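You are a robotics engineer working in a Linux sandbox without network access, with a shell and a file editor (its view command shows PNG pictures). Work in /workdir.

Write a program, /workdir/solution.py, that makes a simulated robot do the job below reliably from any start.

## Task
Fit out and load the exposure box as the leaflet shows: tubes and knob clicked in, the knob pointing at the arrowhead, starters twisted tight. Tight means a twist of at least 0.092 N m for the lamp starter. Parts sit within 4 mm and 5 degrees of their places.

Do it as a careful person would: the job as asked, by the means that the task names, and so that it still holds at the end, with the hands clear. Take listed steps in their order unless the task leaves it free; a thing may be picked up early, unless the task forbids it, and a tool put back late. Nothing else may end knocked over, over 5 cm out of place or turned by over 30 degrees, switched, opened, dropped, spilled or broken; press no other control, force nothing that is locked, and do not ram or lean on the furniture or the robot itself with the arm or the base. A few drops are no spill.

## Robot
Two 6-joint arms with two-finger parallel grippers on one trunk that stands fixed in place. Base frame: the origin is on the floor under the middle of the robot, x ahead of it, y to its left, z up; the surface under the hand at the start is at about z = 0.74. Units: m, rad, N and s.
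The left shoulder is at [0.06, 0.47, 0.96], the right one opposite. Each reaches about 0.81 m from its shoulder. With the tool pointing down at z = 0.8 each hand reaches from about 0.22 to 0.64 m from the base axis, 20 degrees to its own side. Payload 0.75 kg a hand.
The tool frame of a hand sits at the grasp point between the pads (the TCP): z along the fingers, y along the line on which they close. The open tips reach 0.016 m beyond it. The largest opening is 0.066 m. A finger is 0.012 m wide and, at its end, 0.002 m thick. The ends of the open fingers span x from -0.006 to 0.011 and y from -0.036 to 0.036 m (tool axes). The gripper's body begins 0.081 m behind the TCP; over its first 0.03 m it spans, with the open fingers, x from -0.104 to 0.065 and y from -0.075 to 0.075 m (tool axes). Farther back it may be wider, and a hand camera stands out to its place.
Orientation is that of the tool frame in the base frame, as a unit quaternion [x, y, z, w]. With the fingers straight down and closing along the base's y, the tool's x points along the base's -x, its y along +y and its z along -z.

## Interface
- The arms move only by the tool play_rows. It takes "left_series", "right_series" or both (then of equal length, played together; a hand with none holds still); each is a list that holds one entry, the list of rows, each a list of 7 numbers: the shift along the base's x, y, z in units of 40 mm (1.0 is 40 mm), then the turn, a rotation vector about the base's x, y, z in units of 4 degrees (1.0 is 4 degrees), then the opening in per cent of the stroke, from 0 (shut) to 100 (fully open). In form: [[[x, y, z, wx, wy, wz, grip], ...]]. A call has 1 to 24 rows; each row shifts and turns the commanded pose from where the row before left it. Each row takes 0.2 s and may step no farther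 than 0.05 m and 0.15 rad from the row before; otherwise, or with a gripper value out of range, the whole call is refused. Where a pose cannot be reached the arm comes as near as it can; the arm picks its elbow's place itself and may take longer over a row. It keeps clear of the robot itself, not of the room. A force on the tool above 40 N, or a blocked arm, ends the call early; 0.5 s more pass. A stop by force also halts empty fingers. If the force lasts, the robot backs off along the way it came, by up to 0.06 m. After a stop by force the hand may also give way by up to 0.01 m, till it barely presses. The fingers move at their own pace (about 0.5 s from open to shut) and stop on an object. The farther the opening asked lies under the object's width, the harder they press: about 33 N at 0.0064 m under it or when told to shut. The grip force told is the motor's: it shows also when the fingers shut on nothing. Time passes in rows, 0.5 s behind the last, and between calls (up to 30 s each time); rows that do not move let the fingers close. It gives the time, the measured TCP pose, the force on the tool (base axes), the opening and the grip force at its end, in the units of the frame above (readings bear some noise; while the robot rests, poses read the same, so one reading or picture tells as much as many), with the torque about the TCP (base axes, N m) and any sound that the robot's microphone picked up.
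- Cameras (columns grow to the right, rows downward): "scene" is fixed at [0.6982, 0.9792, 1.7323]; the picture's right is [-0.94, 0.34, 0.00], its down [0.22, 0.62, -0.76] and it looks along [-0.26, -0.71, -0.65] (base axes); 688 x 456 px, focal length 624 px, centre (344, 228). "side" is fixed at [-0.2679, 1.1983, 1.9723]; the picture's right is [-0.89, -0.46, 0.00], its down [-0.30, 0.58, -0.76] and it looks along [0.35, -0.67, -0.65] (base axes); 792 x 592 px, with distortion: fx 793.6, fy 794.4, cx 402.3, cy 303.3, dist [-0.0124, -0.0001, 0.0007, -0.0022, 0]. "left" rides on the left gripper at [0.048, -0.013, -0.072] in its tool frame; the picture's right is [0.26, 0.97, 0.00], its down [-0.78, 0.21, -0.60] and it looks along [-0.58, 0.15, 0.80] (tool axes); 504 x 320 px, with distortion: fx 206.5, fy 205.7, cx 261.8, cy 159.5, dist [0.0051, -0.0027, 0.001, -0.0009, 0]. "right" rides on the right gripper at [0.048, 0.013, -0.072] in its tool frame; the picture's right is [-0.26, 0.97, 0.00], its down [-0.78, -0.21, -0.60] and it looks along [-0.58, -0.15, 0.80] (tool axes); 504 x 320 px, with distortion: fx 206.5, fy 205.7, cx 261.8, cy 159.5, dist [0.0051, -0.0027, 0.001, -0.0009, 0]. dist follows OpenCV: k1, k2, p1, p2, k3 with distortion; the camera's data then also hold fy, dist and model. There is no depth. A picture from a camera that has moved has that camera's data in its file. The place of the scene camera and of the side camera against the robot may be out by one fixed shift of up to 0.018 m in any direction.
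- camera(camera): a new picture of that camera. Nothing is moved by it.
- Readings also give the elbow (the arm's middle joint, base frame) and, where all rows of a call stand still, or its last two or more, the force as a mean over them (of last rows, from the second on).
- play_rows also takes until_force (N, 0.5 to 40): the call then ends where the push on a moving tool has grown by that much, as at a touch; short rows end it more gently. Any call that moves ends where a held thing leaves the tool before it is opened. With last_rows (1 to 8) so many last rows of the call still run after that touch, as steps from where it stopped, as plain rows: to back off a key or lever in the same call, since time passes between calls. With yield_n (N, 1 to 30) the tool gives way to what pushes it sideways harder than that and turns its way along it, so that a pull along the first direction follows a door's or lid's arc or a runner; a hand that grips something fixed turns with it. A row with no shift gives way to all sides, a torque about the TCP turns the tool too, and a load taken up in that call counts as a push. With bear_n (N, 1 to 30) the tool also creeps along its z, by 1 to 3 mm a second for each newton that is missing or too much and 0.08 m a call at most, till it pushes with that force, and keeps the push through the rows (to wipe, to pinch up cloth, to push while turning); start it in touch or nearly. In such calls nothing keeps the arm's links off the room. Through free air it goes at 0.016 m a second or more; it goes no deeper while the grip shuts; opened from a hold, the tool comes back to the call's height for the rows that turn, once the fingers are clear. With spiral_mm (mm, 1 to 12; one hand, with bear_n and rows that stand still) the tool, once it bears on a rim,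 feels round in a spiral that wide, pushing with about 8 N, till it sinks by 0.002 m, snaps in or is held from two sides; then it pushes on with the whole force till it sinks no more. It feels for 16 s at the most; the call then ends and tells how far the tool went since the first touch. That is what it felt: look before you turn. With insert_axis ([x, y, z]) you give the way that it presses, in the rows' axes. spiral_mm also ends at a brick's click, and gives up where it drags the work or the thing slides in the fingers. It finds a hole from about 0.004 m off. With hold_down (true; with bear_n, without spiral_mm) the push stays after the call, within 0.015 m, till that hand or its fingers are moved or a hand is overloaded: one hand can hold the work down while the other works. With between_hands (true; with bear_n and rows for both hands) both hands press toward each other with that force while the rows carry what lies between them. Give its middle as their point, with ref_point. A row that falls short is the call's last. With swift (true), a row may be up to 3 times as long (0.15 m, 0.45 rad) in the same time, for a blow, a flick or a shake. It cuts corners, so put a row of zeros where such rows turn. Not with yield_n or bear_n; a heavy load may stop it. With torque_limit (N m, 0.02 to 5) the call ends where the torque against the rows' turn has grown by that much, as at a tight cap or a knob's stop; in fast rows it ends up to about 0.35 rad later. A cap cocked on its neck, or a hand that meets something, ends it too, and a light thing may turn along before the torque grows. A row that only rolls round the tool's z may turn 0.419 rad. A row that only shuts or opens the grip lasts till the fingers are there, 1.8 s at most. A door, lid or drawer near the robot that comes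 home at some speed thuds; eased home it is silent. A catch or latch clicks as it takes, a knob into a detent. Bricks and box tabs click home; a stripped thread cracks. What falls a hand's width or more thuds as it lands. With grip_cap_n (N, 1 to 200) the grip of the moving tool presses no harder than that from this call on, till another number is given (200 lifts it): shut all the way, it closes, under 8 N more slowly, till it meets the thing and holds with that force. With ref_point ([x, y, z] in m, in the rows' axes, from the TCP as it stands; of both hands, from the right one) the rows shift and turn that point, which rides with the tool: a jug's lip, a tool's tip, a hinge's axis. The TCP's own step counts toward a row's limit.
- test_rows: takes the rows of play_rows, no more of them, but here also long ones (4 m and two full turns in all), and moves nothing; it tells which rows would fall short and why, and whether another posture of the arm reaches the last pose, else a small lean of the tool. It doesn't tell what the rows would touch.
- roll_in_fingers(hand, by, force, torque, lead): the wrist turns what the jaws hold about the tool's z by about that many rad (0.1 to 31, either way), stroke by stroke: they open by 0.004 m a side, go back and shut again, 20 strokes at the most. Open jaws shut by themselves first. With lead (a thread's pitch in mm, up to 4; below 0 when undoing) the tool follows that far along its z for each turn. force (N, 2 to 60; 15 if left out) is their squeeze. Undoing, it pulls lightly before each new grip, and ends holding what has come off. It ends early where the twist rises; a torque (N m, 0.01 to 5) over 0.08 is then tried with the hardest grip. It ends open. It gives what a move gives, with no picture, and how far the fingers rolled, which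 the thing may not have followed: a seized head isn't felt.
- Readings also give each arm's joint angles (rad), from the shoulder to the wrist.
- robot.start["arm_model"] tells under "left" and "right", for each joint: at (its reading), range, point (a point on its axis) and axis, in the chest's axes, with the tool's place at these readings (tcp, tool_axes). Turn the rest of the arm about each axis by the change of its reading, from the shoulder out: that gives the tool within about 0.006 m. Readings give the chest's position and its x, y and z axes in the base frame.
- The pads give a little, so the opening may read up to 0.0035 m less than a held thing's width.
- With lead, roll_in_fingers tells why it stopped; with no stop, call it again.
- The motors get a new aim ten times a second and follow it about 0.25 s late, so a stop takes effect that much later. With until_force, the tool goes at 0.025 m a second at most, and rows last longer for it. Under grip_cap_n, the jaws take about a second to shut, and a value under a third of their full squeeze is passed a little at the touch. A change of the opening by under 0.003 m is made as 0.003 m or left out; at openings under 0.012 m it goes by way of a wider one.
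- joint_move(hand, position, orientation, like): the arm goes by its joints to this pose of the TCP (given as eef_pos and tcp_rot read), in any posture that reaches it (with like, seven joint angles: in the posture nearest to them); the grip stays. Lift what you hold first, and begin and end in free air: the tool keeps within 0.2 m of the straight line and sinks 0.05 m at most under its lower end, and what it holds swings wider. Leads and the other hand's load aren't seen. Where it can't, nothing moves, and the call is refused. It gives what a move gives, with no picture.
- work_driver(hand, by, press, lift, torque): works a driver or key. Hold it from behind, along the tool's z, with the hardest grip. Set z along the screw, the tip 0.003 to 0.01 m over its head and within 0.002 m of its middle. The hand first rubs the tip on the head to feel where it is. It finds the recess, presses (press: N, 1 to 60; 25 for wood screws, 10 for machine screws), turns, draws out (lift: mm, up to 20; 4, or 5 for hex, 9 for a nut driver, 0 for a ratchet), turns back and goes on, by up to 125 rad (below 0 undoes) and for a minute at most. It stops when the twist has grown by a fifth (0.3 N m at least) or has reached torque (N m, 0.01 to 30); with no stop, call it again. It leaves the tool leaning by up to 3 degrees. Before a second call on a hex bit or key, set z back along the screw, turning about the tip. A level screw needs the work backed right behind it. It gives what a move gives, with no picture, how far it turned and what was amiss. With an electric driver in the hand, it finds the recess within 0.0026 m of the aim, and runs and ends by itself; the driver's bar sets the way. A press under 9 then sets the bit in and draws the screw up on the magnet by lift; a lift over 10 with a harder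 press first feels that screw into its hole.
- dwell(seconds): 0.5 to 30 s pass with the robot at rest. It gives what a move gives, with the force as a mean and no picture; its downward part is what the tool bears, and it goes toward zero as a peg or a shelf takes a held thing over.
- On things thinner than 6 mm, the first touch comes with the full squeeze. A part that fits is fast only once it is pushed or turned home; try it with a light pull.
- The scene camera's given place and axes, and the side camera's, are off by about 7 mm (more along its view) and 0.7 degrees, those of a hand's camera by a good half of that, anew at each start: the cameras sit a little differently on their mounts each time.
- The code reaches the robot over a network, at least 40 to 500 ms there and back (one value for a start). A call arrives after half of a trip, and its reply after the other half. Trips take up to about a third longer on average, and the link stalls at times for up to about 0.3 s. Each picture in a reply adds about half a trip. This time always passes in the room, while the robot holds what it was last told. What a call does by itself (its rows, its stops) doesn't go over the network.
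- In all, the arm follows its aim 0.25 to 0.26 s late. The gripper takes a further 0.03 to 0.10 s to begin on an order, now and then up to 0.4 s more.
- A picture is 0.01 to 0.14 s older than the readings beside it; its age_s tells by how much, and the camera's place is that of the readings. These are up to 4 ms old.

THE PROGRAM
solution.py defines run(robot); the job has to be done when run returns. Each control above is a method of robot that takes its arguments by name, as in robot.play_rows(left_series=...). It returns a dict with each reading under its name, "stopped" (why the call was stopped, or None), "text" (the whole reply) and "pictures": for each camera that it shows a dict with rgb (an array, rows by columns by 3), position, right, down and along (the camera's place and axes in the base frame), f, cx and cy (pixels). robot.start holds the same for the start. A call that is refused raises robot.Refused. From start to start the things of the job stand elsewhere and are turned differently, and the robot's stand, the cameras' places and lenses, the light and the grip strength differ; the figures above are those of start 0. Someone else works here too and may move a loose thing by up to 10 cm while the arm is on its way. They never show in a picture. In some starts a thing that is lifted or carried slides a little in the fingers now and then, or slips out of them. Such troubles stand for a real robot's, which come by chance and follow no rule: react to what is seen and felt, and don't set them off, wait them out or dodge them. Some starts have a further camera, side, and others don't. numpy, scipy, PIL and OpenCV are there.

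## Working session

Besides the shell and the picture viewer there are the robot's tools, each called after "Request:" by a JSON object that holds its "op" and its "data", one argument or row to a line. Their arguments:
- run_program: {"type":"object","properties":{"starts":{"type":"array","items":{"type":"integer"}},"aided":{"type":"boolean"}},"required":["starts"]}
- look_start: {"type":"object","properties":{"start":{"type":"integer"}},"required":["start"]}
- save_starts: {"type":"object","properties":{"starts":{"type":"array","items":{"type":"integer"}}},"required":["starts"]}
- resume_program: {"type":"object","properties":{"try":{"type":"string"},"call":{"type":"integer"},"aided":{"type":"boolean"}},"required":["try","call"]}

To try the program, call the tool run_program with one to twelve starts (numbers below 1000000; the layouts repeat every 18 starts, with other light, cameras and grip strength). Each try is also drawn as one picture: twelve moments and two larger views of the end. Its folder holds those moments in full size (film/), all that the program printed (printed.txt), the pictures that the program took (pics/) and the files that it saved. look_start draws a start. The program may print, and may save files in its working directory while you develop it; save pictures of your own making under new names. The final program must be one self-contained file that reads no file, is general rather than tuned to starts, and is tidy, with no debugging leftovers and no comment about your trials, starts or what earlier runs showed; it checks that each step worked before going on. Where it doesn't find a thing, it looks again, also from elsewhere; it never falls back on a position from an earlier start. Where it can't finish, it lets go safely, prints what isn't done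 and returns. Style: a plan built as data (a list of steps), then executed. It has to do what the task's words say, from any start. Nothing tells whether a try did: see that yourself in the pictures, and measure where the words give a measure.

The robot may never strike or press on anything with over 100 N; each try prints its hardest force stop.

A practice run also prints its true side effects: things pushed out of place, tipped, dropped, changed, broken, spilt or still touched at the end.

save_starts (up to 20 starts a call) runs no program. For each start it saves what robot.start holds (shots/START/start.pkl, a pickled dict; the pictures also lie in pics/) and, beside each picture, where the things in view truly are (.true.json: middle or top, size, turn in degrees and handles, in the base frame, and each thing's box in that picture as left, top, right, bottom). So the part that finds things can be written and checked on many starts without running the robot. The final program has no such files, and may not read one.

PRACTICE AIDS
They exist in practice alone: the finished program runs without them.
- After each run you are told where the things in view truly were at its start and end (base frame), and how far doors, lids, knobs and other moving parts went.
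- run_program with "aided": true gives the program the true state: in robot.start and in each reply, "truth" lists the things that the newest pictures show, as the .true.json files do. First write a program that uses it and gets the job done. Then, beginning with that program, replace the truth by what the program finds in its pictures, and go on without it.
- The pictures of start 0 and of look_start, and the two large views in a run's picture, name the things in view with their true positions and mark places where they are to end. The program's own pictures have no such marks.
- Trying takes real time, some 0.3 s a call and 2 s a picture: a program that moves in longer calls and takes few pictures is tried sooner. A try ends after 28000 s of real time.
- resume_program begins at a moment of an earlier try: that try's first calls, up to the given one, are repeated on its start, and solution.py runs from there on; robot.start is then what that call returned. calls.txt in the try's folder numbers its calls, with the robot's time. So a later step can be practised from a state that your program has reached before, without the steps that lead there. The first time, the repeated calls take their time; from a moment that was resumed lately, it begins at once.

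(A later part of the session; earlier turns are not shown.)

```bash
cd /workdir && cat src/10_geometry.py src/20_shapes.py
```

```text
"""Fits out and loads the exposure box.

Lengths are in mm and angles in rad. Poses are 4x4 matrices in the room frame, which has the axes of the
robot's base and its origin at the height of the table top.
"""
import re
from dataclasses import dataclass
from functools import lru_cache
from itertools import product

import cv2
import numpy as np
from scipy.optimize import least_squares, linprog
from scipy.spatial.transform import Rotation

# ---------------------------------------------------------------------------------------------------------------
# Geometry and kinematics
# ---------------------------------------------------------------------------------------------------------------

DEG = np.pi / 180
X, Y, Z = range(3)
UP = np.array([0.0, 0.0, 1.0])
ON_THE_LEVEL = np.array([1, 1, 0, 0, 0, 1])
TABLE_HEIGHT = 740.0

UPPER_ARM, FOREARM, WRIST_TO_TCP, ELBOW_SET = 305.94, 300.0, 199.7, np.arctan2(60, 300)
JOINT_LOW = np.array([-2.9, -1.7, 0.40, -2.9, 0.2, -2.95])
JOINT_HIGH = np.array([2.9, 1.2, 2.95, 2.9, 2.1, 2.95])


def shift(x=0.0, y=0.0, z=0.0):
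    """Translation; like turn, it gives a stack of poses for array arguments."""
    offset = np.stack(np.broadcast_arrays(x, y, z), -1)
    pose = np.tile(np.eye(4), offset.shape[:-1] + (1, 1))
    pose[..., :3, 3] = offset
    return pose


def turn(axis, angle):
    angle = np.asarray(angle, float)
    i, j = (axis + 1) % 3, (axis + 2) % 3
    pose = np.tile(np.eye(4), angle.shape + (1, 1))
    pose[..., i, i] = pose[..., j, j] = np.cos(angle)
    pose[..., j, i], pose[..., i, j] = np.sin(angle), -np.sin(angle)
    return pose


def lifted(pose, height):
    return shift(z=height) @ pose


def inverse(pose):
    return np.linalg.inv(pose)


def place(pose):
    return pose[..., :3, 3]


def transform(pose, points):
    return np.asarray(points, float) @ np.swapaxes(pose[..., :3, :3], -1, -2) + place(pose)[..., None, :]


def from_vector(vector):
    """Pose from a shift and a rotation vector."""
    pose = shift(*vector[:3])
    pose[:3, :3] = Rotation.from_rotvec(vector[3:]).as_matrix()
    return pose


def to_vector(pose):
    return np.concatenate([place(pose), Rotation.from_matrix(pose[..., :3, :3]).as_rotvec()], -1)


def difference(goal, pose):
    """Shift and rotation vector, in the room's axes, that take pose to goal."""
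    vector = to_vector(goal @ inverse(pose))
    vector[..., :3] = place(goal) - place(pose)
    return vector


def displaced(pose, vector):
    """The reverse of difference."""
    return shift(*place(pose)) @ from_vector(vector) @ shift(*-place(pose)) @ pose


def norm(vector):
    return np.linalg.norm(vector, axis=-1)


def unit(vector):
    return vector / np.maximum(norm(vector), 1e-9)[..., None]


def angle_between(a, b):
    return np.arccos(np.clip((unit(a) * unit(b)).sum(-1), -1, 1))


def circle(count):
    return np.arange(count) * 2 * np.pi / count


def combine(first, second):
    """Every product of a pose of the first stack with one of the second."""
    return (first.reshape(-1, 1, 4, 4) @ second.reshape(1, -1, 4, 4)).reshape(-1, 4, 4)


def forward(joints):
    """Pose of the tool in the shoulder's frame."""
    q = np.moveaxis(joints, -1, 0)
    return (turn(Z, q[0]) @ turn(Y, q[1] + ELBOW_SET) @ shift(z=UPPER_ARM) @ turn(Y, q[2] - ELBOW_SET)
            @ shift(z=FOREARM) @ turn(Z, q[3]) @ turn(Y, q[4]) @ turn(Z, q[5]) @ shift(z=WRIST_TO_TCP))


def backward(pose):
    """Joints for a tool pose in the shoulder's frame; beyond reach they come out with the elbow straight."""
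    wrist = place(pose) - WRIST_TO_TCP * pose[..., :3, Z]
    span = np.minimum(norm(wrist), UPPER_ARM + FOREARM)
    yaw = np.arctan2(wrist[..., Y], wrist[..., X])
    pitch = np.arctan2(norm(wrist[..., :2]), wrist[..., Z])
    skew = UPPER_ARM ** 2 - FOREARM ** 2
    upper = pitch - np.arccos(np.clip((span ** 2 + skew) / (2 * UPPER_ARM * span), -1, 1)) - ELBOW_SET
    fore = pitch + np.arccos(np.clip((span ** 2 - skew) / (2 * FOREARM * span), -1, 1))
    rest = turn(Y, -fore) @ turn(Z, -yaw) @ pose
    return np.stack([yaw, upper, fore - upper, np.arctan2(rest[..., Y, Z], rest[..., X, Z]),
                     np.arccos(np.clip(rest[..., Z, Z], -1, 1)), np.arctan2(rest[..., Z, Y], -rest[..., Z, X])], -1)


def joint_margin(joints):
    return np.minimum(joints - JOINT_LOW, JOINT_HIGH - joints).min(-1)


def jacobian(joints):
    return difference(forward(joints + 1e-6 * np.eye(6)), forward(joints)).T / 1e-6


DOWN, LYING = turn(Y, np.pi), turn(Y, np.pi / 2)
NO_TURN, HALF_TURNS = turn(Z, circle(1)), turn(Z, circle(2))
# ---------------------------------------------------------------------------------------------------------------
# Models of the things
# ---------------------------------------------------------------------------------------------------------------


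class Shape:
    """Coloured blocks (xs, ys, zs, colour) and rods along z (x, y, radius, zs, colour)."""

    def __init__(self, blocks=(), rods=(), step=3.0):
        spans = np.sort(np.array([block[:3] for block in blocks], float).reshape(-1, 3, 2))
        self.low, self.high = spans[..., 0], spans[..., 1]
        self.rods = np.array([(x, y, r, *zs) for x, y, r, zs, _ in rods], float).reshape(-1, 5)
        self.colours = np.array([solid[-1] for solid in (*blocks, *rods)] + ['none'])
        self.step = step
        points, tangents = [], []
        for span, axis, i, j in product(spans, range(3), (0, 1), (0, 1)):
            run = self.spread(*span[axis])
            edge = np.tile(np.roll([0, span[(axis + 1) % 3, i], span[(axis + 2) % 3, j]], axis), (len(run), 1))
            edge[:, axis] = run
            points.append(edge)
            tangents.append(np.tile(np.eye(3)[axis], (len(run), 1)))
        for x, y, radius, bottom, top in self.rods:
            angles = circle(int(9 * radius / step) + 4)
            for z in (bottom, top) if top - bottom > 1 else (top,):
                points.append(np.c_[x + radius * np.cos(angles), y + radius * np.sin(angles), z + 0 * angles])
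                tangents.append(np.c_[-np.sin(angles), np.cos(angles), 0 * angles])
        self.points, self.tangents = np.vstack(points), np.vstack(tangents)
        self.corners = np.array(list(product(*zip(self.points.min(0), self.points.max(0)))))
        self.middle = self.corners.mean(0)
        self.radius = norm(self.points - self.middle).max()

    def spread(self, low, high):
        count = int((high - low) / self.step + 0.5)
        return low + (np.arange(count) + 0.5) * (high - low) / max(count, 1)

    def edges(self, eye):
        """Points and tangents along all edges, with the rods' outlines as seen from the eye."""
        points, tangents = [self.points], [self.tangents]
        for (x, y, radius, bottom, top), side in product(self.rods, (-1, 1)):
            away = eye[:2] - (x, y)
            angle = np.arctan2(away[Y], away[X]) + side * np.arccos(radius / max(radius, norm(away)))
            run = np.outer(self.spread(bottom, top), UP)
            points.append(run + (x + radius * np.cos(angle), y + radius * np.sin(angle), 0))
            tangents.append(0 * run + UP)
        return np.vstack(points), np.vstack(tangents)

    def cast(self, eye, rays):
        """Depth, colour and face of the first surface on each ray."""
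        rays = np.where(np.abs(rays) < 1e-9, 1e-9, rays)
        a, b = (self.low - eye) / rays[:, None], (self.high - eye) / rays[:, None]
        entries = np.minimum(a, b)
        enter, leave, faces = [entries.max(2)], [np.maximum(a, b).min(2)], [entries.argmax(2)]
        away, square = eye[:2] - self.rods[:, :2], (rays[:, :2] ** 2).sum(1)[:, None]
        closest = -(rays[:, :2] @ away.T) / square
        chord = np.sqrt(np.maximum(closest ** 2 - ((away ** 2).sum(1) - self.rods[:, 2] ** 2) / square, 0))
        a, b = (self.rods[:, 3] - eye[Z]) / rays[:, 2:], (self.rods[:, 4] - eye[Z]) / rays[:, 2:]
        enter = np.hstack(enter + [np.maximum(closest - chord, np.minimum(a, b))])
        leave = np.hstack(leave + [np.minimum(closest + chord, np.maximum(a, b))])
        faces = np.hstack(faces + [np.where(np.minimum(a, b) > closest - chord, Z, 3)])
        depths = np.where((enter < leave) & (enter > 0), enter, 1e6)
        rows, first = np.arange(len(rays)), depths.argmin(1)
        missed = depths[rows, first] == 1e6
        return depths[rows, first], self.colours[np.where(missed, -1, first)], np.where(missed, -1, faces[rows, first])

    def distance(self, points):
        """Signed distance of the points from the surface."""
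        points = points[:, None]
        blocks = np.maximum(self.low - points, points - self.high)
        rods = np.stack([norm(points[..., :2] - self.rods[:, :2]) - self.rods[:, 2],
                         np.maximum(self.rods[:, 3] - points[..., Z], points[..., Z] - self.rods[:, 4])], -1)
        return np.hstack([norm(np.maximum(out, 0)) + np.minimum(out.max(2), 0) for out in (blocks, rods)]).min(1)


def mirrored(xs, ys, zs, colour, axis, about=0.0):
    spans = [xs, ys, zs]
    spans[axis] = [2 * about - value for value in spans[axis]]
    return [(xs, ys, zs, colour), (*spans, colour)]


def frame_bars(half_x, half_y, bar, zs, colour):
    return (mirrored((half_x - bar, half_x), (-half_y, half_y), zs, colour, X)
            + mirrored((bar - half_x, half_x - bar), (half_y - bar, half_y), zs, colour, Y))


WELL_Y, FLOOR_Z, PANEL_Z, LEDGE_Z, RIM_Z = 49.0, 8.8, 34.5, 46.0, 51.4
CLIP_XS, SOCKET_XS, SOCKET_Y, SHAFT = (-42.0, 0.0, 42.0), (-35.0, 10.0, 55.0), -93.0, (-58.0, -134.0)
PANE_Z, PIN_Y = 5.0, 42.0
SUN, SUN_RADIUS = (12.0, 0.0, PANE_Z), 11.0
PAD_HANDLE = ((-24.5, 24.5), (-7, 7), (21, 50), 'brown')
PAD_PINS = [(0, y, 3.5, (21, 50), 'steel') for y in (-PIN_Y, PIN_Y)]


def box_shape():
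    """The origin is under the middle of the box; the panel is at its -y end and the arrowhead points along x."""
    half = [((-68, 68), (143, 159), (0, LEDGE_Z), 'teal'), ((-84, 84), (154, 159), (LEDGE_Z, RIM_Z), 'teal')]
    half += mirrored((79, 84), (89, 154), (LEDGE_Z, RIM_Z), 'teal', X)
    for x in CLIP_XS:
        half += [((x - 11.3, x + 11.3), (117.8, 126.4), (FLOOR_Z, 30.7), 'white'),
                 ((x - 9, x + 9), (107, 117), (FLOOR_Z, 13), 'white')]
        half += mirrored((x + 8.5, x + 10.3), (107, 117), (FLOOR_Z, 22.4), 'white', X, x)
    blocks = [((-84, 84), (-159, -61), (0, PANEL_Z), 'teal'), ((-68, 68), (-45, 143), (0, FLOOR_Z), 'steel')]
    blocks += mirrored((68, 84), (-61, 159), (0, LEDGE_Z), 'teal', X)
    blocks += [block for solid in half for block in mirrored(*solid, Y, WELL_Y)]
    rods = [(*SHAFT, 3, (PANEL_Z, PANEL_Z + 10), 'steel')]
    for x in SOCKET_XS:
        rods += [(x, SOCKET_Y, 14.5, (PANEL_Z, PANEL_Z + 0.5), 'white'),
                 (x, SOCKET_Y, 10.8, (PANEL_Z, PANEL_Z + 0.51), 'teal')]
    return Shape(blocks, rods, step=4.0)


SHAPES = {
    'box': box_shape(),
    'leaflet': Shape([((-1, 0), (-210, 210), (0, 328), 'paper')], step=12.0),
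    'stand': Shape([((-300, 170), (-750, 750), (0, 78), 'dark')],
                   [(60, y, 75, (80, 260), 'dark') for y in (-470, 470)], step=50.0),
    'tube': Shape(rods=[(0, 0, 7.9, (-68, -58), 'steel'), (0, 0, 7.9, (-58, 58), 'lilac'),
                        (0, 0, 7.9, (58, 68), 'steel')], step=2.0),
    'starter': Shape(rods=[(0, 0, 10.5, (-17.5, 6), 'plastic'), (0, 0, 10.5, (6, 12), 'green'),
                           (0, 0, 10.5, (12, 17.5), 'plastic')], step=1.5),
    'knob': Shape([((0.5, 14), (-1.6, 1.6), (16, 16.8), 'plastic')],
                  [(0, 0, 15, (0, 15), 'black'), (0, 0, 14, (15, 16), 'black')], step=1.5),
    'glass': Shape(frame_bars(78, 104, 10, (0, 17.9), 'mirror') + frame_bars(78, 104, 10, (17.9, 18), 'metal')
                   + [((-68, 68), (-94, 94), (0, PANE_Z), 'pane')],
                   [(*SUN[:2], SUN_RADIUS, (PANE_Z, PANE_Z + 0.1), 'dark')]),
    'screen': Shape(frame_bars(63.5, 89.5, 18, (0, 28), 'wood') + [((-45.5, 45.5), (-71.5, 71.5), (0, 3), 'pink')]),
    'pad': Shape([((-43, 43), (-69, 69), (0, 11), 'dark'), ((-43, 43), (-69, 69), (11, 21), 'ply'), PAD_HANDLE],
                 PAD_PINS),
    'weight': Shape(rods=[(0, 0, 22, (0, 20), 'red'), (0, 0, 4.5, (-0.01, 0), 'hole'),
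                          (0, 0, 4.5, (20, 20.01), 'hole')], step=2.0),
}
# What is fitted of a held thing whose other edges are easily mistaken for mirror images or for what lies behind it.
LANDMARKS = {
    'glass': Shape(mirrored((68, 78), (-104, 104), (17.9, 18), 'metal', X),
                   [(*SUN[:2], SUN_RADIUS, (PANE_Z, PANE_Z + 0.1), 'black')], step=1.5),
    'pad': Shape([((-43, 43), (-69, 69), (20.9, 21), 'ply'), PAD_HANDLE], PAD_PINS, step=1.5),
}


def glass_print():
    """Points on the pane, and how dark its print is around each: a sun with rays, two waves and a word."""
    x, y = np.meshgrid(np.arange(-40, 40, 0.4), np.arange(-36, 36, 0.4))
    radius, angle = np.hypot(x - SUN[X], y), np.arctan2(y, x - SUN[X]) / DEG
    rays = (np.abs(radius - 19.2) < 3.8) & (np.abs(angle) < 110) & (np.abs(angle % 25 - 12.5) > 8.9)
    waves = (np.abs(np.abs(x + 7.7 - 1.6 * np.cos((y - 6) / 3.07)) - 3.4) < 1.1) & (np.abs(y) < 30.5)
    word = (np.abs(x + 25) < 8) & (np.abs(y) < 23.5)
    ink = cv2.GaussianBlur((rays | waves | (radius < SUN_RADIUS)) + 0.6 * word, (0, 0), 3)
    return place(shift(x, y, PANE_Z))[::5, ::5].reshape(-1, 3), ink[::5, ::5].ravel()


PRINT_POINTS, PRINT_INK = glass_print()


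@dataclass(eq=False)
class Thing:
    kind: str
    pose: np.ndarray
    fitted: bool = False
    doubt: float = np.inf
    fallen: bool = False

    @property
    def shape(self):
        return SHAPES[self.kind]

    @property
    def middle(self):
        return transform(self.pose, [self.shape.middle])[0]

    def heights(self, spots, side=1, far=5e4):
        """The height of its top (side 1) or underside (side -1) at these spots; beside it, far the other way."""
        eye = np.r_[spots[:, :2].mean(0), side * far]
        rays = (spots * (1, 1, 0) - eye) / far @ self.pose[:3, :3]
        return side * (far - self.shape.cast(transform(inverse(self.pose), [eye])[0], rays)[0])


# Outline of the +y finger in the tool frame, with y counted from its pad.
FINGER_TIP = np.array([[8.3, 0.4, 17.2], [-1.5, 0.0, 15.4]])
FINGER_WAIST = np.array([[15.6, 17.6, -20.0], [-14.3, 3.5, -20.0]])
FINGER_ROOT = np.array([[20.0, 27.0, -45.0], [20.0, 6.0, -50.0], [-26.0, 6.5, -55.0], [-26.0, 27.0, -55.0]])
KNUCKLE = np.array([[26 + 7.5 * np.cos(a), y, -55 + 7.5 * np.sin(a)] for a in circle(12) for y in (6, 24)]
                   + [[x, y, -64] for x in (-30, 28) for y in (6, 24)])


def on_finger(points, gap, side):
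    return (points + (0, gap / 2, 0)) * (1, side, 1)


def hand_spheres(gap):
    """Centres and radii of spheres that stand for the hand, in the tool frame."""
    finger = np.array([(x, y, z) for z in (16, 10, 3, -5, -14, -24, -36, -50)
                       for x in np.linspace(0.36 * z - 7.5, 11.7 - 0.2 * z, 3) for y in (0, 9.2 - 0.43 * z)])
    fingers = [(*point, 0) for side in (-1, 1) for point in on_finger(finger, gap, side)]
    body = [(x, y, -96, 20) for x in np.linspace(-89, 50, 7) for y in np.linspace(-60, 60, 6)]
    camera_and_rails = [(x, side * y, z, r) for x, y, z, r in ((55, 13, -78, 27), (0, 62, -72, 15)) for side in (-1, 1)]
    spheres = np.array(fingers + body + camera_and_rails + [(0, 0, -145, 50), (0, 0, -200, 50)], float)
    return spheres[:, :3], spheres[:, 3]
```

```bash
cd /workdir && cat src/30_vision.py
```

```text
# ---------------------------------------------------------------------------------------------------------------
# Vision
# ---------------------------------------------------------------------------------------------------------------

# Mean and spread of log(red / green), log(blue / green) and log(green).
HUES = {
    'teal': ((-0.37, 0.08, 4.35), (0.13, 0.07, 0.65)),
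    'table': ((0.17, -0.22, 4.75), (0.055, 0.06, 0.5)),
    'white': ((0.01, -0.055, 5.25), (0.06, 0.055, 0.35)),
    'grey': ((-0.02, -0.06, 4.65), (0.08, 0.07, 0.3)),
    'olive': ((0.01, -0.165, 4.65), (0.035, 0.035, 0.3)),
    'dark': ((0.0, -0.05, 3.7), (0.1, 0.09, 0.4)),
    'wood': ((0.2, -0.43, 4.9), (0.07, 0.1, 0.6)),
    'brown': ((0.43, -0.42, 4.5), (0.09, 0.14, 0.6)),
    'red': ((1.0, -0.16, 4.2), (0.24, 0.09, 0.7)),
    'pink': ((0.66, 0.31, 4.5), (0.19, 0.11, 0.7)),
    'lilac': ((0.04, 0.19, 5.1), (0.06, 0.07, 0.6)),
    'green': ((-0.6, -0.38, 4.7), (0.27, 0.16, 0.7)),
}
FINGER_HUE = (0.005, -0.08, 3.5)
BLENDS = {
    'metal': {'white': 1, 'grey': 1},
    'steel': {'metal': 1, 'olive': 1},
    'paper': {'steel': 1},
    'plastic': {'steel': 1},
    'pane': {'olive': 1, 'grey': 0.7, 'lilac': 0.7, 'white': 0.6, 'teal': 0.6, 'dark': 0.6},
    'mirror': {'table': 0.5, 'metal': 0.5, 'dark': 0.5, 'brown': 0.5, 'wood': 0.5, 'olive': 0.3},
    'black': {'dark': 1, 'grey': 1, 'olive': 0.5},
    'hole': {'red': 1, 'dark': 1, 'steel': 1},
    'ply': {'wood': 1, 'table': 0.5},
}


def sample(image, pixels):
    grid = np.asarray(pixels, np.float32)
    if grid.ndim == 2:
        return sample(image, grid[:, None])[:, 0]
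    return cv2.remap(image, grid[..., 0], grid[..., 1], cv2.INTER_LINEAR, borderMode=cv2.BORDER_CONSTANT)


class View:
    """An undistorted picture, the pose of its camera and a mask of what the hand leaves free."""

    def __init__(self, picture, pose, cast=np.zeros(3)):
        self.pose, self.cast, self.joints = pose, cast, None
        self.focal = np.array([picture['f'], picture.get('fy', picture['f'])])
        self.centre = np.array([picture['cx'], picture['cy']])
        self.size = np.array(picture['rgb'].shape[1::-1])
        matrix = np.array([[self.focal[0], 0, self.centre[0]], [0, self.focal[1], self.centre[1]], [0, 0, 1]])
        maps = cv2.initUndistortRectifyMap(matrix, np.array(picture.get('dist', np.zeros(5)), float), None, matrix,
                                           tuple(self.size), cv2.CV_32FC1)
        self.rgb = cv2.remap(picture['rgb'].astype(np.float32), *maps, cv2.INTER_CUBIC, None, cv2.BORDER_REPLICATE)
        self.smooth = cv2.GaussianBlur(self.rgb, (0, 0), 0.6) / 210
        self.free = np.zeros(self.rgb.shape[:2], np.float32)
        self.free[2:-2, 2:-2] = 1

    def features(self):
        red, green, blue = cv2.split(np.log(np.maximum(cv2.GaussianBlur(self.rgb, (0, 0), 0.8), 0) + 4))
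        return red - green, blue - green, green

    def own_cast(self):
        """How far the hues are off in this picture: roughly by the grey fingers, then by the table if it shows."""
        features = np.stack(self.features(), -1)[::4, ::4]
        cast = np.median(features[(self.free[::4, ::4] < 0.5) & (features[..., 2] < 4.4)], 0) - FINGER_HUE
        for window in 0.09, 0.07, 0.07:
            offsets = features - HUES['table'][0]
            table = (np.abs(offsets - cast) < (window, window, 0.6)).all(-1)
            if table.mean() > 0.1:
                cast = np.median(offsets[table], 0)
        return cast

    @lru_cache(maxsize=2)
    def hues(self):
        features = [feature - float(offset) for feature, offset in zip(self.features(), self.cast)]
        odds = {name: np.exp(-0.5 * sum(((f - m) / s) ** 2 for f, m, s in zip(features, *hue)))
                for name, hue in HUES.items()}
        total = sum(odds.values()) + 0.005
        return {name: value / total for name, value in odds.items()}

    @lru_cache(maxsize=30)
    def colour(self, name):
        """For each pixel, the chance that it has this colour."""
        if name in BLENDS:
            return sum(share * self.colour(part) for part, share in BLENDS[name].items())
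        return self.hues()[name]

    def pixels(self, local):
        return local[..., :2] / np.maximum(local[..., 2:], 1.0) * self.focal + self.centre

    def project(self, points):
        return self.pixels(transform(inverse(self.pose), points))

    def rays(self, pixels):
        return np.c_[(pixels - self.centre) / self.focal, np.ones(len(pixels))]

    def on_level(self, pixels, height):
        """Where the pixels' rays meet a level plane."""
        rays = self.rays(pixels) @ self.pose[:3, :3].T
        return place(self.pose) + rays * ((height - self.pose[Z, 3]) / np.minimum(rays[:, 2:], -1e-3))

    def cover(self, local, margin=3):
        """Masks the convex hull of points in the camera's frame."""
        hull = cv2.convexHull(np.clip(self.pixels(local), -4000, 4000).astype(np.int32))
        cv2.fillConvexPoly(self.free, hull, 0)
        cv2.polylines(self.free, [hull], True, 0, 2 * margin)

    def hidden(self, local, others):
        """Which of these points in the camera's frame lie behind one of the other things."""
        hidden = np.zeros(len(local), bool)
        for other in others:
            to_other = inverse(other.pose) @ self.pose
            middle, towards = transform(inverse(to_other), [other.shape.middle])[0], unit(local)
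            near = np.flatnonzero(norm(np.cross(towards, middle)) < other.shape.radius)
            if len(near):
                depths = other.shape.cast(place(to_other), towards[near] @ to_other[:3, :3].T)[0]
                hidden[near] |= depths < norm(local[near]) - 2
        return hidden


def visible_edges(view, shape, pose, others):
    """The shape's edge points that show in the picture, their normals there and the colours on both sides."""
    to_camera = inverse(view.pose) @ pose
    eye = place(inverse(to_camera))
    points, tangents = shape.edges(eye)
    local = transform(to_camera, points)
    keep = (local[:, Z] > 15) & (sample(view.free, view.pixels(local)) > 0.9)
    keep[keep] = ~view.hidden(local[keep], others)
    points, local, pixels = points[keep], local[keep], view.pixels(local[keep])
    normals = unit(view.pixels(local + 0.1 * tangents[keep] @ to_camera[:3, :3].T) - pixels) @ [[0, 1], [-1, 0]]
    (depth_a, colour_a, face_a), (depth_b, colour_b, face_b) = (
        shape.cast(eye, view.rays(pixels + side * normals) @ to_camera[:3, :3]) for side in (-0.15, 0.15))
    keep = ((np.abs(np.minimum(depth_a, depth_b) - local[:, Z]) < 2.5)
            & ((colour_a != colour_b) | (face_a != face_b) | (np.abs(depth_a - depth_b) > 3)))
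    return points[keep], pixels[keep], normals[keep], colour_a[keep], colour_b[keep]


def nearest_edges(view, pixels, normals, before, after, reach):
    """Seeks along each normal for a step between the two colours; gives its pixel and a weight."""
    steps = np.arange(-reach - 2, reach + 2.1, 0.5)
    lines = pixels[:, None] + steps[:, None] * normals[:, None]
    profile = sum(sample(view.smooth, lines + side * normals[:, None, ::-1] * (1, -1)) for side in (-1, 0, 1)) / 3
    slope, steps = norm(profile[:, 5:-3] - profile[:, 3:-5]), steps[4:-4]
    free = sample(view.free, lines)
    trust = free[:, :-8] * free[:, 8:]
    for name in {*before, *after} - {'none'}:
        chance = sample(view.colour(name), lines)
        ahead, behind = chance[:, :-8], chance[:, 8:]
        for own, other, here, there in (before, after, ahead, behind), (after, before, behind, ahead):
            trust[own == name] *= 0.1 + here[own == name]
            outline = (own == name) & (other == 'none')
            trust[outline] *= 1.1 - there[outline]
    peak = (slope >= np.roll(slope, 1, 1)) & (slope >= np.roll(slope, -1, 1))
    peak[:, [0, -1]] = False
    merit = peak * np.minimum(slope, 0.1) ** 0.7 * trust * np.exp(-(steps / reach) ** 2)
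    rows, best = np.arange(len(pixels)), np.clip(merit.argmax(1), 1, len(steps) - 2)
    left, top, right = (slope[rows, best + k] for k in (-1, 0, 1))
    offset = steps[best] + np.clip(0.25 * (left - right) / np.minimum(left - 2 * top + right, -1e-6), -0.5, 0.5)
    weight = np.minimum(top / 0.04, 1) * np.minimum(trust[rows, best], 1) * peak[rows, best]
    return pixels + offset[:, None] * normals, weight * ((before != after) | (reach < 5))


def edge_slopes(view, points, normals, frame):
    """How many pixels each edge point moves along its normal as its thing shifts and turns in the frame."""
    local, to_frame = transform(inverse(view.pose), points), inverse(frame)
    pull = normals * view.focal / local[:, 2:]
    pull = np.c_[pull, -(pull * local[:, :2]).sum(1) / local[:, Z]] @ (to_frame @ view.pose)[:3, :3].T
    return np.c_[pull, np.cross(transform(to_frame, points), pull)]


def adjust(view, points, goals, normals, weights, pose, prior, reach):
    """Moves a pose so that its points fall on the edges. The prior is (pose, frame, spread in that frame)."""
    expected, frame, spread = prior
    to_frame, stiffness = inverse(frame), np.diag(1 / np.asarray(spread, float) ** 2)
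    for stage in range(5):
        placed = transform(pose, points)
        misses, slopes = ((goals - view.project(placed)) * normals).sum(1), edge_slopes(view, placed, normals, frame)
        scale = max(0.6, reach / (3 + stage))
        weighted = slopes.T * weights / (1 + (misses / scale) ** 2) ** 2 / (2 * scale) ** 2
        drift = to_vector(to_frame @ pose @ inverse(expected) @ frame)
        step = np.linalg.solve(weighted @ slopes + stiffness, weighted @ misses - stiffness @ drift)
        pose = frame @ from_vector(step) @ to_frame @ pose
    return pose, np.abs(misses)


def fit(view, shape, pose, spread, frame=None, others=(), reaches=(8, 5, 3, 2.5)):
    """Fits the shape's edges to the picture; gives the pose and how well each of its visible edge points was met."""
    prior = pose, shift(*transform(pose, [shape.middle])[0]) if frame is None else frame, spread
    for reach in reaches:
        points, pixels, normals, before, after = visible_edges(view, shape, pose, others)
        if len(points) < 15:
            return prior[0], np.zeros(1)
        goals, weights = nearest_edges(view, pixels, normals, before, after, reach)
        pose, misses = adjust(view, points, goals, normals, weights, pose, prior, reach)
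    return pose, weights * (misses < 1)


def agreement(view, shape, pose, offsets=np.zeros((1, 3)), others=(), grid=24):
    """How well the picture has the shape's colours (-1 to 1, 0 where unseen), for each offset of the pose.

    Also gives the share of the shape that is in sight.
    """
    to_camera = inverse(view.pose) @ pose
    local = transform(to_camera, shape.points[::3])
    outline = np.clip(view.pixels(local), -0.5 * view.size, 1.5 * view.size)
    low, high = outline.min(0), outline.max(0)
    border = 0.12 * (high - low) + 2
    pixels = np.stack(np.meshgrid(*np.linspace(low - border, high + border, grid).T), -1).reshape(-1, 2)
    rays = view.rays(pixels)
    depths, colours, _ = shape.cast(place(inverse(to_camera)), rays @ to_camera[:3, :3])
    hit = colours != 'none'
    if hit.sum() < 8:
        return np.zeros(len(offsets)), 0.0
    fringe = cv2.dilate(hit.reshape(grid, grid).astype(np.uint8), np.ones((3, 3))).ravel() > hit
    points = rays * np.where(hit, depths, np.median(depths[hit]))[:, None]
    used = hit | fringe
    points, colours = points[used], colours[used]
    moved = view.pixels(points + (offsets @ view.pose[:3, :3])[:, None])
    seen = sample(view.free, moved) * ~view.hidden(points, others)
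    names, counts = np.unique(colours[colours != 'none'], return_counts=True)
    outside, total = colours == 'none', 0
    stray = np.zeros(seen[:, outside].shape)
    for name, count in zip(names, counts):
        chance = sample(view.colour(name), moved)
        total = total + ((2 * chance - 1) * seen)[:, colours == name].mean(1) * count ** 0.5
        stray = np.maximum(stray, chance[:, outside] * (count > 0.25 * counts.max()))
    around = ((1 - 2 * stray) * seen[:, outside]).sum(1) / max(outside.sum(), 1)
    return 0.7 * total / (counts ** 0.5).sum() + 0.3 * around, seen[len(offsets) // 2, ~outside].mean()


def best_match(view, shape, poses, reach, count=7, others=()):
    """Slides each pose over its level within the reach; gives the best agreement and its pose."""
    offsets = np.array([(x, y, 0) for x, y in product(np.linspace(-reach, reach, count), repeat=2)])
    scores = np.array([agreement(view, shape, pose, offsets, others)[0] for pose in poses])
    which, where = np.unravel_index(scores.argmax(), scores.shape)
    return scores.max(), shift(*offsets[where]) @ poses[which]


def blobs(view, colour, height, areas, known=()):
    """Middles of the patches of a colour, known things left out, whose area on that level lies in a range."""
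    patches = (view.colour(colour) * view.free > 0.5).astype(np.uint8)
    patches[patches > 0] = ~view.hidden(2000 * view.rays(np.argwhere(patches)[:, ::-1]), known)
    patches = cv2.morphologyEx(patches, cv2.MORPH_CLOSE, np.ones((3, 3)))
    _, labels, stats, _ = cv2.connectedComponentsWithStats(patches)
    found = []
    for label in np.flatnonzero(stats[1:, cv2.CC_STAT_AREA] >= 8) + 1:
        pixels = np.argwhere(labels == label)[:, ::-1].astype(float)
        points = view.on_level(pixels, height)
        depths = (points - place(view.pose)) @ view.pose[:3, Z]
        area = depths ** 3 / view.focal.prod() / abs(view.pose[Z, 3] - height)
        if areas[0] < area.sum() < areas[1] and depths.min() < 700:
            found.append(area @ points / area.sum())
    return found


def fit_fingers(view, gap, prior):
    """Fits the fingers' edges; gives the tool's pose in the frame that the view's pose is in."""
    lines = [(FINGER_TIP[0], FINGER_WAIST[0], np.linspace(0.06, 0.8, 14), -1),
             (FINGER_TIP[1], FINGER_WAIST[1], np.linspace(0.08, 0.95, 14), 1),
             (FINGER_TIP[0], FINGER_TIP[1], np.linspace(0.3, 0.7, 3), 1)]
    points, ahead = (np.vstack([on_finger(start + np.outer(run + lead * sense * side, end - start), gap, side)
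                                for side in (-1, 1) for start, end, run, sense in lines]) for lead in (0, 0.01))
    light = np.log(view.smooth.mean(2) + 0.1)

    def outline(pose):
        pixels = view.project(transform(pose, points))
        return pixels, unit(view.project(transform(pose, ahead)) - pixels) @ [[0, 1], [-1, 0]]

    across, along = np.linspace(-15, 15, 25), np.linspace(-30, 30, 25)
    poses = combine(view.pose @ shift(*np.meshgrid(across, across, along)), inverse(view.pose) @ prior[0])
    pixels, normals = outline(poses)
    inside, outside = (sample(light, pixels + side * normals) for side in (-3, 3))
    pose = poses[(np.clip(outside - inside, -0.2, 0.4) * (inside < np.log(0.6))).mean(1).argmax()]
    for reach in (6, 4, 3, 2):
        pixels, normals = outline(pose)
        steps = np.arange(-reach - 1, reach + 1.1, 0.25)
        profile = sample(light, pixels[:, None] + steps[:, None] * normals[:, None])
        slope = (profile[:, 4:] - profile[:, :-4]) * (profile[:, :-4] < np.log(0.6))
        best = slope.argmax(1)
        weights = np.clip(slope.max(1) / 0.1, 0, 1) * (best > 0) * (best < slope.shape[1] - 1)
        goals = pixels + steps[2:-2][best, None] * normals
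        pose, misses = adjust(view, points, goals, normals, 4 * weights, pose, prior, reach)
    return pose, (weights * (misses < 0.8)).mean()
```

```bash
cd /workdir && cat src/50_room.py
```

```text
# ---------------------------------------------------------------------------------------------------------------
# What is known of the room
# ---------------------------------------------------------------------------------------------------------------


@dataclass
class Looks:
    """How a kind of thing is found: by a patch of one colour, and by the ways in which it can rest."""
    count: int
    colour: str
    patch: tuple
    areas: tuple
    reach: float
    enough: float
    rests: np.ndarray


def headings(rest, count, span=2 * np.pi):
    return turn(Z, np.arange(count) * span / count) @ rest


def tipped_weights(degrees, count, span=2 * np.pi):
    return headings(shift(z=22) @ turn(Y, degrees * DEG) @ shift(z=-10), count, span)


LOOKS = {
    'box': Looks(1, 'teal', (0, 0, 45), (8000, 90000), 70, 0.3, headings(shift(), 24)),
    'tube': Looks(3, 'lilac', (0, 0, 0), (500, 3200), 15, 0.42, headings(shift(z=9) @ LYING, 24, np.pi)),
    'starter': Looks(3, 'green', (0, 0, 9), (25, 500), 8, 0.38,
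                     np.vstack([headings(shift(z=10.5) @ LYING, 16), [shift(z=18), shift(z=18) @ DOWN]])),
    'knob': Looks(1, 'black', (0, 0, 12), (350, 1600), 6, 0.46, headings(shift(), 18)),
    'glass': Looks(1, 'dark', SUN, (150, 800), 4, 0.3, headings(shift(), 120)),
    'screen': Looks(1, 'pink', (0, 0, 3), (2500, 16000), 30, 0.3, headings(shift(), 18, np.pi)),
    'pad': Looks(1, 'brown', (0, 0, 45), (250, 2600), 15, 0.18, headings(shift(), 18, np.pi)),
    'weight': Looks(2, 'red', (0, 0, 15), (700, 3200), 9, 0.42, headings(shift(), 1)),
}
# A thing that fell may rest on any of these levels, and a weight may lean there or stand on its rim.
LEVELS = (0, 10, 22, 34, 46, 58, 70, 82, 94, 104)
TUMBLES = {'weight': np.vstack([tipped_weights(22, 8), tipped_weights(45, 12), tipped_weights(67, 16),
                                tipped_weights(90, 12, np.pi)])}
PARTS = [kind for kind in LOOKS if kind != 'box']
GRID = np.stack(np.meshgrid(np.arange(150, 800, 5.0), np.arange(-700, 700, 5.0), 0.0, indexing='ij'), -1)[:, :, 0]


def correlation(a, b, weights):
    a, b = (x - (x * weights).sum(-1, keepdims=True) / (weights.sum(-1, keepdims=True) + 1e-6) for x in (a, b))
    return (a * b * weights).sum(-1) / np.sqrt((a * a * weights).sum(-1) * (b * b * weights).sum(-1) + 1)


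def print_match(view, poses):
    """For each pose of the glass, how well the picture has both the sun's disc and the print's strokes, up to 1."""
    pixels = view.project(transform(poses, PRINT_POINTS))
    scale = view.focal[X] / max(place(inverse(view.pose) @ poses[0])[Z], 60)
    light, free = np.log(view.smooth.mean(2) + 0.05), sample(view.free, pixels)
    strokes = cv2.morphologyEx(light, cv2.MORPH_BLACKHAT, np.ones((int(6 * scale + 3) | 1,) * 2))
    strokes = cv2.GaussianBlur(np.minimum(strokes, 0.4), (0, 0), scale)
    in_sun = norm(PRINT_POINTS - SUN) < 1.35 * SUN_RADIUS
    disc = np.maximum(correlation(PRINT_INK, -sample(light, pixels), free * in_sun), 0)
    return disc * correlation(PRINT_INK, sample(strokes, pixels), free * ~in_sun) * np.minimum(2 * free.mean(1), 1)


def by_the_print(view, pose, axes):
    """The glass's pose, slid along two of its axes till its print matches; None if that doesn't show."""
    slides = np.zeros((15 ** 2, 3))
    for reach in 14, 1.75:
        slides[:, axes] = list(product(np.linspace(-reach, reach, 15), repeat=2))
        poses = pose @ shift(*slides.T)
        matches = print_match(view, poses)
        pose = poses[matches.argmax()]
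    return pose if matches.max() > 0.3 else None


def line_angle(view, pose):
    """By how much the knob's line, which is lighter than both its flanks, is turned from the x axis of this pose."""
    along, across = np.linspace(2.5, 12, 20), np.arange(-50, 51) / 10
    strip = np.stack(np.meshgrid(along, across, 16.8, indexing='ij'), -1).reshape(-1, 3)
    light, angle = np.log(view.smooth.mean(2) + 0.05), 0.0
    for angles in circle(60), np.zeros(1), np.zeros(1):
        profiles = sample(light, view.project(transform(pose @ turn(Z, angle + angles), strip)))
        profiles = profiles.reshape(len(angles), len(along), -1)
        slopes = profiles[..., 12:] - profiles[..., :-12]
        rising, falling = slopes[..., :-32], -slopes[..., 32:]
        best = np.minimum(rising, falling).mean(1).max(1).argmax()
        middles = across[22:-22][(rising + falling)[best].argmax(1)]
        good = np.abs(middles - np.polyval(np.polyfit(along, middles, 1), along)).argsort()[:17]
        angle += angles[best] + np.arctan(np.polyfit(along[good], middles[good], 1)[0])
    return angle


def lamp_offset(view, pose):
    """By how much the tube's lilac part is slid along the z axis of this pose."""
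    eye = place(inverse(pose) @ view.pose)
    along, slides = np.arange(-300, 300) / 4, np.arange(-52, 53) / 4
    skin = turn(Z, np.arctan2(eye[Y], eye[X]) + np.linspace(-0.8, 0.8, 7))[:, None] @ shift(7.9, 0, along)
    pixels = view.project(transform(pose, place(skin)))
    votes = ((2 * sample(view.colour('lilac'), pixels) - 1) * sample(view.free, pixels)).mean(0)
    return slides[((np.abs(along - slides[:, None]) < 58) @ votes - 0.1 * np.abs(slides)).argmax()]


def scored_fit(view, kind, pose, spread, frame=None, others=(), reaches=(6, 4, 3, 2.5)):
    """Fits a thing that is at about this pose; gives the pose, a score up to 1 and the share in sight."""
    pose, met = fit(view, SHAPES[kind], pose, spread, frame, others, reaches)
    if kind == 'glass' and (found := by_the_print(view, pose, [X, Y])) is not None:
        pose, met = fit(view, SHAPES[kind], found, spread, frame, others, reaches[-2:])
    if kind == 'knob':
        pose = pose @ turn(Z, line_angle(view, pose))
    if kind == 'tube':
        pose = pose @ shift(z=lamp_offset(view, pose))
    scores, seen = agreement(view, SHAPES[kind], pose, others=others)
    score = scores[0] / max(seen, 0.3)
    if kind == 'glass':
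        score = max(score, print_match(view, pose[None])[0])
    return pose, 0.6 * score + 0.4 * met.mean(), seen


def ground(things, spots):
    """The height of the table, or of the highest of the things, at each spot."""
    return np.max([thing.heights(spots) for thing in things], 0, initial=0)


def around(point, radius):
    return point + place(shift(*np.meshgrid(*2 * [np.linspace(-radius, radius, 55)]))).reshape(-1, 3)


def dropped(thing, others):
    """The pose in which a level thing comes to rest on the others: that with its middle as low as can be."""
    spots, middle = around(thing.middle, thing.shape.radius), shift(*thing.middle)
    spots = spots[thing.heights(spots, -1) < 1000]
    rise, x_slope, y_slope = linprog([1, 0, 0], -np.c_[np.ones(len(spots)), (spots - thing.middle)[:, :2]],
                                     thing.heights(spots, -1) - ground(others, spots),
                                     bounds=[(None, None), (-0.6, 0.6), (-0.6, 0.6)]).x
    return middle @ from_vector([0, 0, rise, y_slope, -x_slope, 0]) @ inverse(middle) @ thing.pose


def refine(view, kind, pose, others):
    """The scored fit of a thing at rest. What is near the table lies flat on it or, if a tube, on its low rest."""
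    axis = pose[:3, Z]
    flat = UP * np.sign(axis[Z]) if abs(axis[Z]) > 0.7 else unit(axis * (1, 1, 0))
    level = displaced(pose, np.r_[0, 0, 0, np.cross(axis, flat)])
    bottom = transform(level, SHAPES[kind].points)[:, Z].min()
    if kind in TUMBLES and (bottom > FLOOR_Z - 1.5 or angle_between(axis, flat) > 0.2):
        return scored_fit(view, kind, pose, (8, 8, 5, 0.12, 0.12, 0.15), others=others)
    if bottom > FLOOR_Z - 1.5:
        return scored_fit(view, kind, pose, (8, 8, 2.5, 0.04, 0.04, 0.15), others=others)
    close = norm(place(pose) - place(view.pose)) < 220
    spread = (8, 8, 3.0 if kind == 'tube' else 1.5 if close else 0.2, 0.007, 0.007, 0.15)
    return scored_fit(view, kind, shift(z=2.3 * (kind == 'tube') - bottom) @ level, spread, others=others)


def best_matches(view, kind, poses, others):
    """The few poses that agree best with the picture, after small shifts and turns."""
    shape, reach = SHAPES[kind], LOOKS[kind].reach
    matches = [best_match(view, shape, [pose], reach, 9, others) for pose in poses]
    for score, pose in sorted(matches, key=lambda match: -match[0])[:4]:
        if score > 0.05:
            for angle, share in (5 * DEG, 1 / 4), (1.5 * DEG, 1 / 12):
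                turned = [displaced(pose, [0, 0, 0, 0, 0, angle * k]) for k in (0, -1, 1)]
                pose = best_match(view, shape, turned, share * reach, 7, others)[1]
            yield pose


def search(view, kind, seed, others=(), level=0.0, fallen=False):
    """Like refine, for a thing of which only the place of its patch is known."""
    looks, pixel = LOOKS[kind], view.project([seed])

    def on_the_ray(rests):
        patches = transform(rests, [looks.patch])[:, 0]
        spots = np.array([view.on_level(pixel, level + height)[0] for height in patches[:, Z]])
        return shift(*(spots - patches).T) @ rests

    poses = on_the_ray(looks.rests)
    if kind == 'glass':
        matches = print_match(view, poses)
        poses = poses[(matches == matches.max()) & (matches > 0.4)]
    if level:
        rested = [(pose, dropped(Thing(kind, pose), others)) for pose in poses]
        poses = [rest for pose, rest in rested if abs(transform(rest - pose, [looks.patch])[0, Z]) < 7]
    if kind != 'glass':
        poses = list(best_matches(view, kind, poses, others))
    if fallen and kind in TUMBLES:
        poses += best_matches(view, kind, on_the_ray(TUMBLES[kind]), others)
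    return max((refine(view, kind, pose, others) for pose in poses), key=lambda result: result[1],
               default=(np.eye(4), -1.0, 0.0))


def dark_discs(view, height):
    """The middles of what looks like the sun of the glass on that level."""
    spots = cv2.resize(GRID, None, fx=2.5, fy=2.5) + height * UP
    local = transform(inverse(view.pose), spots)
    light = np.log(sample(view.smooth.mean(2), view.pixels(local)) + 0.05)
    disc = cv2.circle(np.ones((15, 15), np.float32), (7, 7), int(SUN_RADIUS / 2), 0, -1)
    match = np.pad(cv2.matchTemplate(light, disc, cv2.TM_CCOEFF_NORMED), 7)
    seen = (sample(view.free, view.pixels(local)) > 0.5) & (local[..., Z] > 50) & (norm(local) < 700)
    return spots[seen & (match > 0.65) & (match == cv2.dilate(match, np.ones((9, 9))))]


def patches_of(view, kind, level=0.0, known=()):
    looks = LOOKS[kind]
    height = level + transform(looks.rests[0], [looks.patch])[0, Z]
    seeds = dark_discs(view, height) if kind == 'glass' else blobs(view, looks.colour, height, looks.areas, known)
    return [seed for seed in seeds if (GRID[0, 0] < seed)[:2].all() and (seed < GRID[-1, -1] + (150, 0, 0))[:2].all()]


def doubt_of(view, thing):
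    """Grows with the distance and the slant at which the thing is seen."""
    ray = place(view.pose) - thing.middle
    return norm(ray) / max(unit(ray)[Z], 0.1)


class Room:
    def __init__(self):
        self.things = [Thing('stand', np.eye(4), True)]
        self.bare, self.covered = np.zeros((2, *GRID.shape[:2]))
        self.lost, self.misses = {}, []

    def all(self, kind):
        return [thing for thing in self.things if thing.kind == kind]

    def loose(self, kind=None):
        return [thing for thing in self.things if not thing.fitted and kind in (None, thing.kind)]

    def missing(self):
        return [kind for kind in PARTS if len(self.all(kind)) < LOOKS[kind].count]

    def fitted(self, kind):
        return next(thing for thing in self.all(kind) if thing.fitted)

    @property
    def box(self):
        return self.fitted('box')

    def besides(self, *things):
        return [thing for thing in self.things if thing not in things]

    def clearance(self, points, radii=0.0, ignore=(), table=True):
        """The least room, up to 30 mm, around each set of spheres."""
        flat, radii = points.reshape(-1, 3), np.broadcast_to(radii, points.shape[:-1]).ravel()
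        room = np.minimum(flat[:, Z] - radii, 30) if table else np.full(len(flat), 30.0)
        for thing in self.besides(*ignore):
            corners = transform(thing.pose, thing.shape.corners)
            near = np.flatnonzero(flat[:, Z] - radii - corners[:, Z].max() < room)
            outside = np.maximum(corners.min(0) - flat[near], flat[near] - corners.max(0)).max(1) - radii[near]
            near = near[outside < room[near]]
            for part in np.array_split(near, len(near) // 20000 + 1) if len(near) else ():
                local = transform(inverse(thing.pose), flat[part])
                room[part] = np.minimum(room[part], thing.shape.distance(local) - radii[part])
        return room.reshape(points.shape[:-1]).min(-1)

    def note_table(self, view):
        local = transform(inverse(view.pose), GRID)
        for votes, colour in (self.bare, 'table'), (self.covered, 'wood'):
            chance = cv2.medianBlur(view.colour(colour) * view.free, 5)
            votes += (sample(chance, view.pixels(local)) > 0.5) & (local[..., Z] > 50) & (norm(local) < 600)

    def open_table(self):
        """The cells of the grid that lie well within what was seen of the table's top."""
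        rim = cv2.morphologyEx((self.bare > 2 * self.covered + 1).astype(np.uint8), cv2.MORPH_CLOSE, np.ones((7, 7)))
        return cv2.erode(rim, np.ones((3, 3)), borderValue=0) > 0

    def on_open_table(self, points):
        cells = np.clip(np.rint((points - GRID[0, 0])[..., :2] / 5).astype(int), 0, np.array(self.bare.shape) - 1)
        return self.open_table()[cells[..., X], cells[..., Y]]

    def over_the_box(self, point):
        return ground([self.box], point[None])[0] > 0

    def taken(self, point, margin):
        """Whether the point lies in a fitted thing, or within the outer measures of a loose one."""
        for thing in self.things:
            local = transform(inverse(thing.pose), [point])
            outside = np.abs(local - thing.shape.middle) - np.ptp(thing.shape.corners, axis=0) / 2
            if (thing.shape.distance(local)[0] if thing.fitted else outside.max()) < margin:
                return True
        return False

    def recheck(self, view, thing, wanted):
        """Corrects the pose of a loose thing that shows well, or forgets it if it has gone."""
        others, doubt = self.besides(thing), doubt_of(view, thing)
        if doubt > min(max(thing.doubt, 280), 700):
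            return
        if agreement(view, thing.shape, thing.pose, others=others)[1] < (0.1 if wanted else 0.8):
            return
        results = [refine(view, thing.kind, pose, others)
                   for pose in (thing.pose, best_match(view, thing.shape, [thing.pose], 12, 13, others)[1])]
        if thing.fallen and thing.kind in TUMBLES:
            results += [search(view, thing.kind, seed, others, level, True) for level in LEVELS
                        for seed in patches_of(view, thing.kind, level) if norm(seed - thing.middle) < 45]
        pose, score, _ = max(results, key=lambda result: result[1] + 0.04 * (result is results[0]))
        if score > LOOKS[thing.kind].enough:
            thing.pose, thing.doubt = pose, doubt
        else:
            self.things.remove(thing)

    def discover(self, view, kind, level, fallen):
        """Gives each unknown thing of a kind that seems to rest at about this level, with its score."""
        others = [thing for thing in self.things if thing.fitted or level]
        for seed in patches_of(view, kind, level, self.all(kind) if fallen else ()):
            local = transform(inverse(view.pose), [seed])
            if (view.hidden(local, others) | view.hidden(2 * local, self.all(kind)))[0] or self.taken(seed, 2):
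                continue
            if level and ground(others, around(seed, SHAPES[kind].radius)).max() < level - 7:
                continue
            pose, score, seen = search(view, kind, seed, others, level, fallen)
            thing = Thing(kind, pose, fallen=fallen)
            thing.doubt = doubt_of(view, thing) / seen ** 2 if seen > 0.6 else np.inf
            if score > LOOKS[kind].enough and thing.doubt < 900 and not self.taken(thing.middle, 3 if level else 7):
                yield score, thing

    def update(self, view, kinds=PARTS, wanted=None):
        self.note_table(view)
        for thing in self.loose():
            self.recheck(view, thing, thing is wanted)
        for kind in kinds:
            fallen = kind in self.lost and kind in self.missing()
            found = [result for level in (LEVELS if fallen else [0])
                     for result in self.discover(view, kind, level, fallen)]
            for _, thing in sorted(found, key=lambda result: -result[0]):
                local = transform(inverse(view.pose), [thing.middle])
                if not view.hidden(2 * local, self.all(kind))[0]:
                    self.things.append(thing)
```

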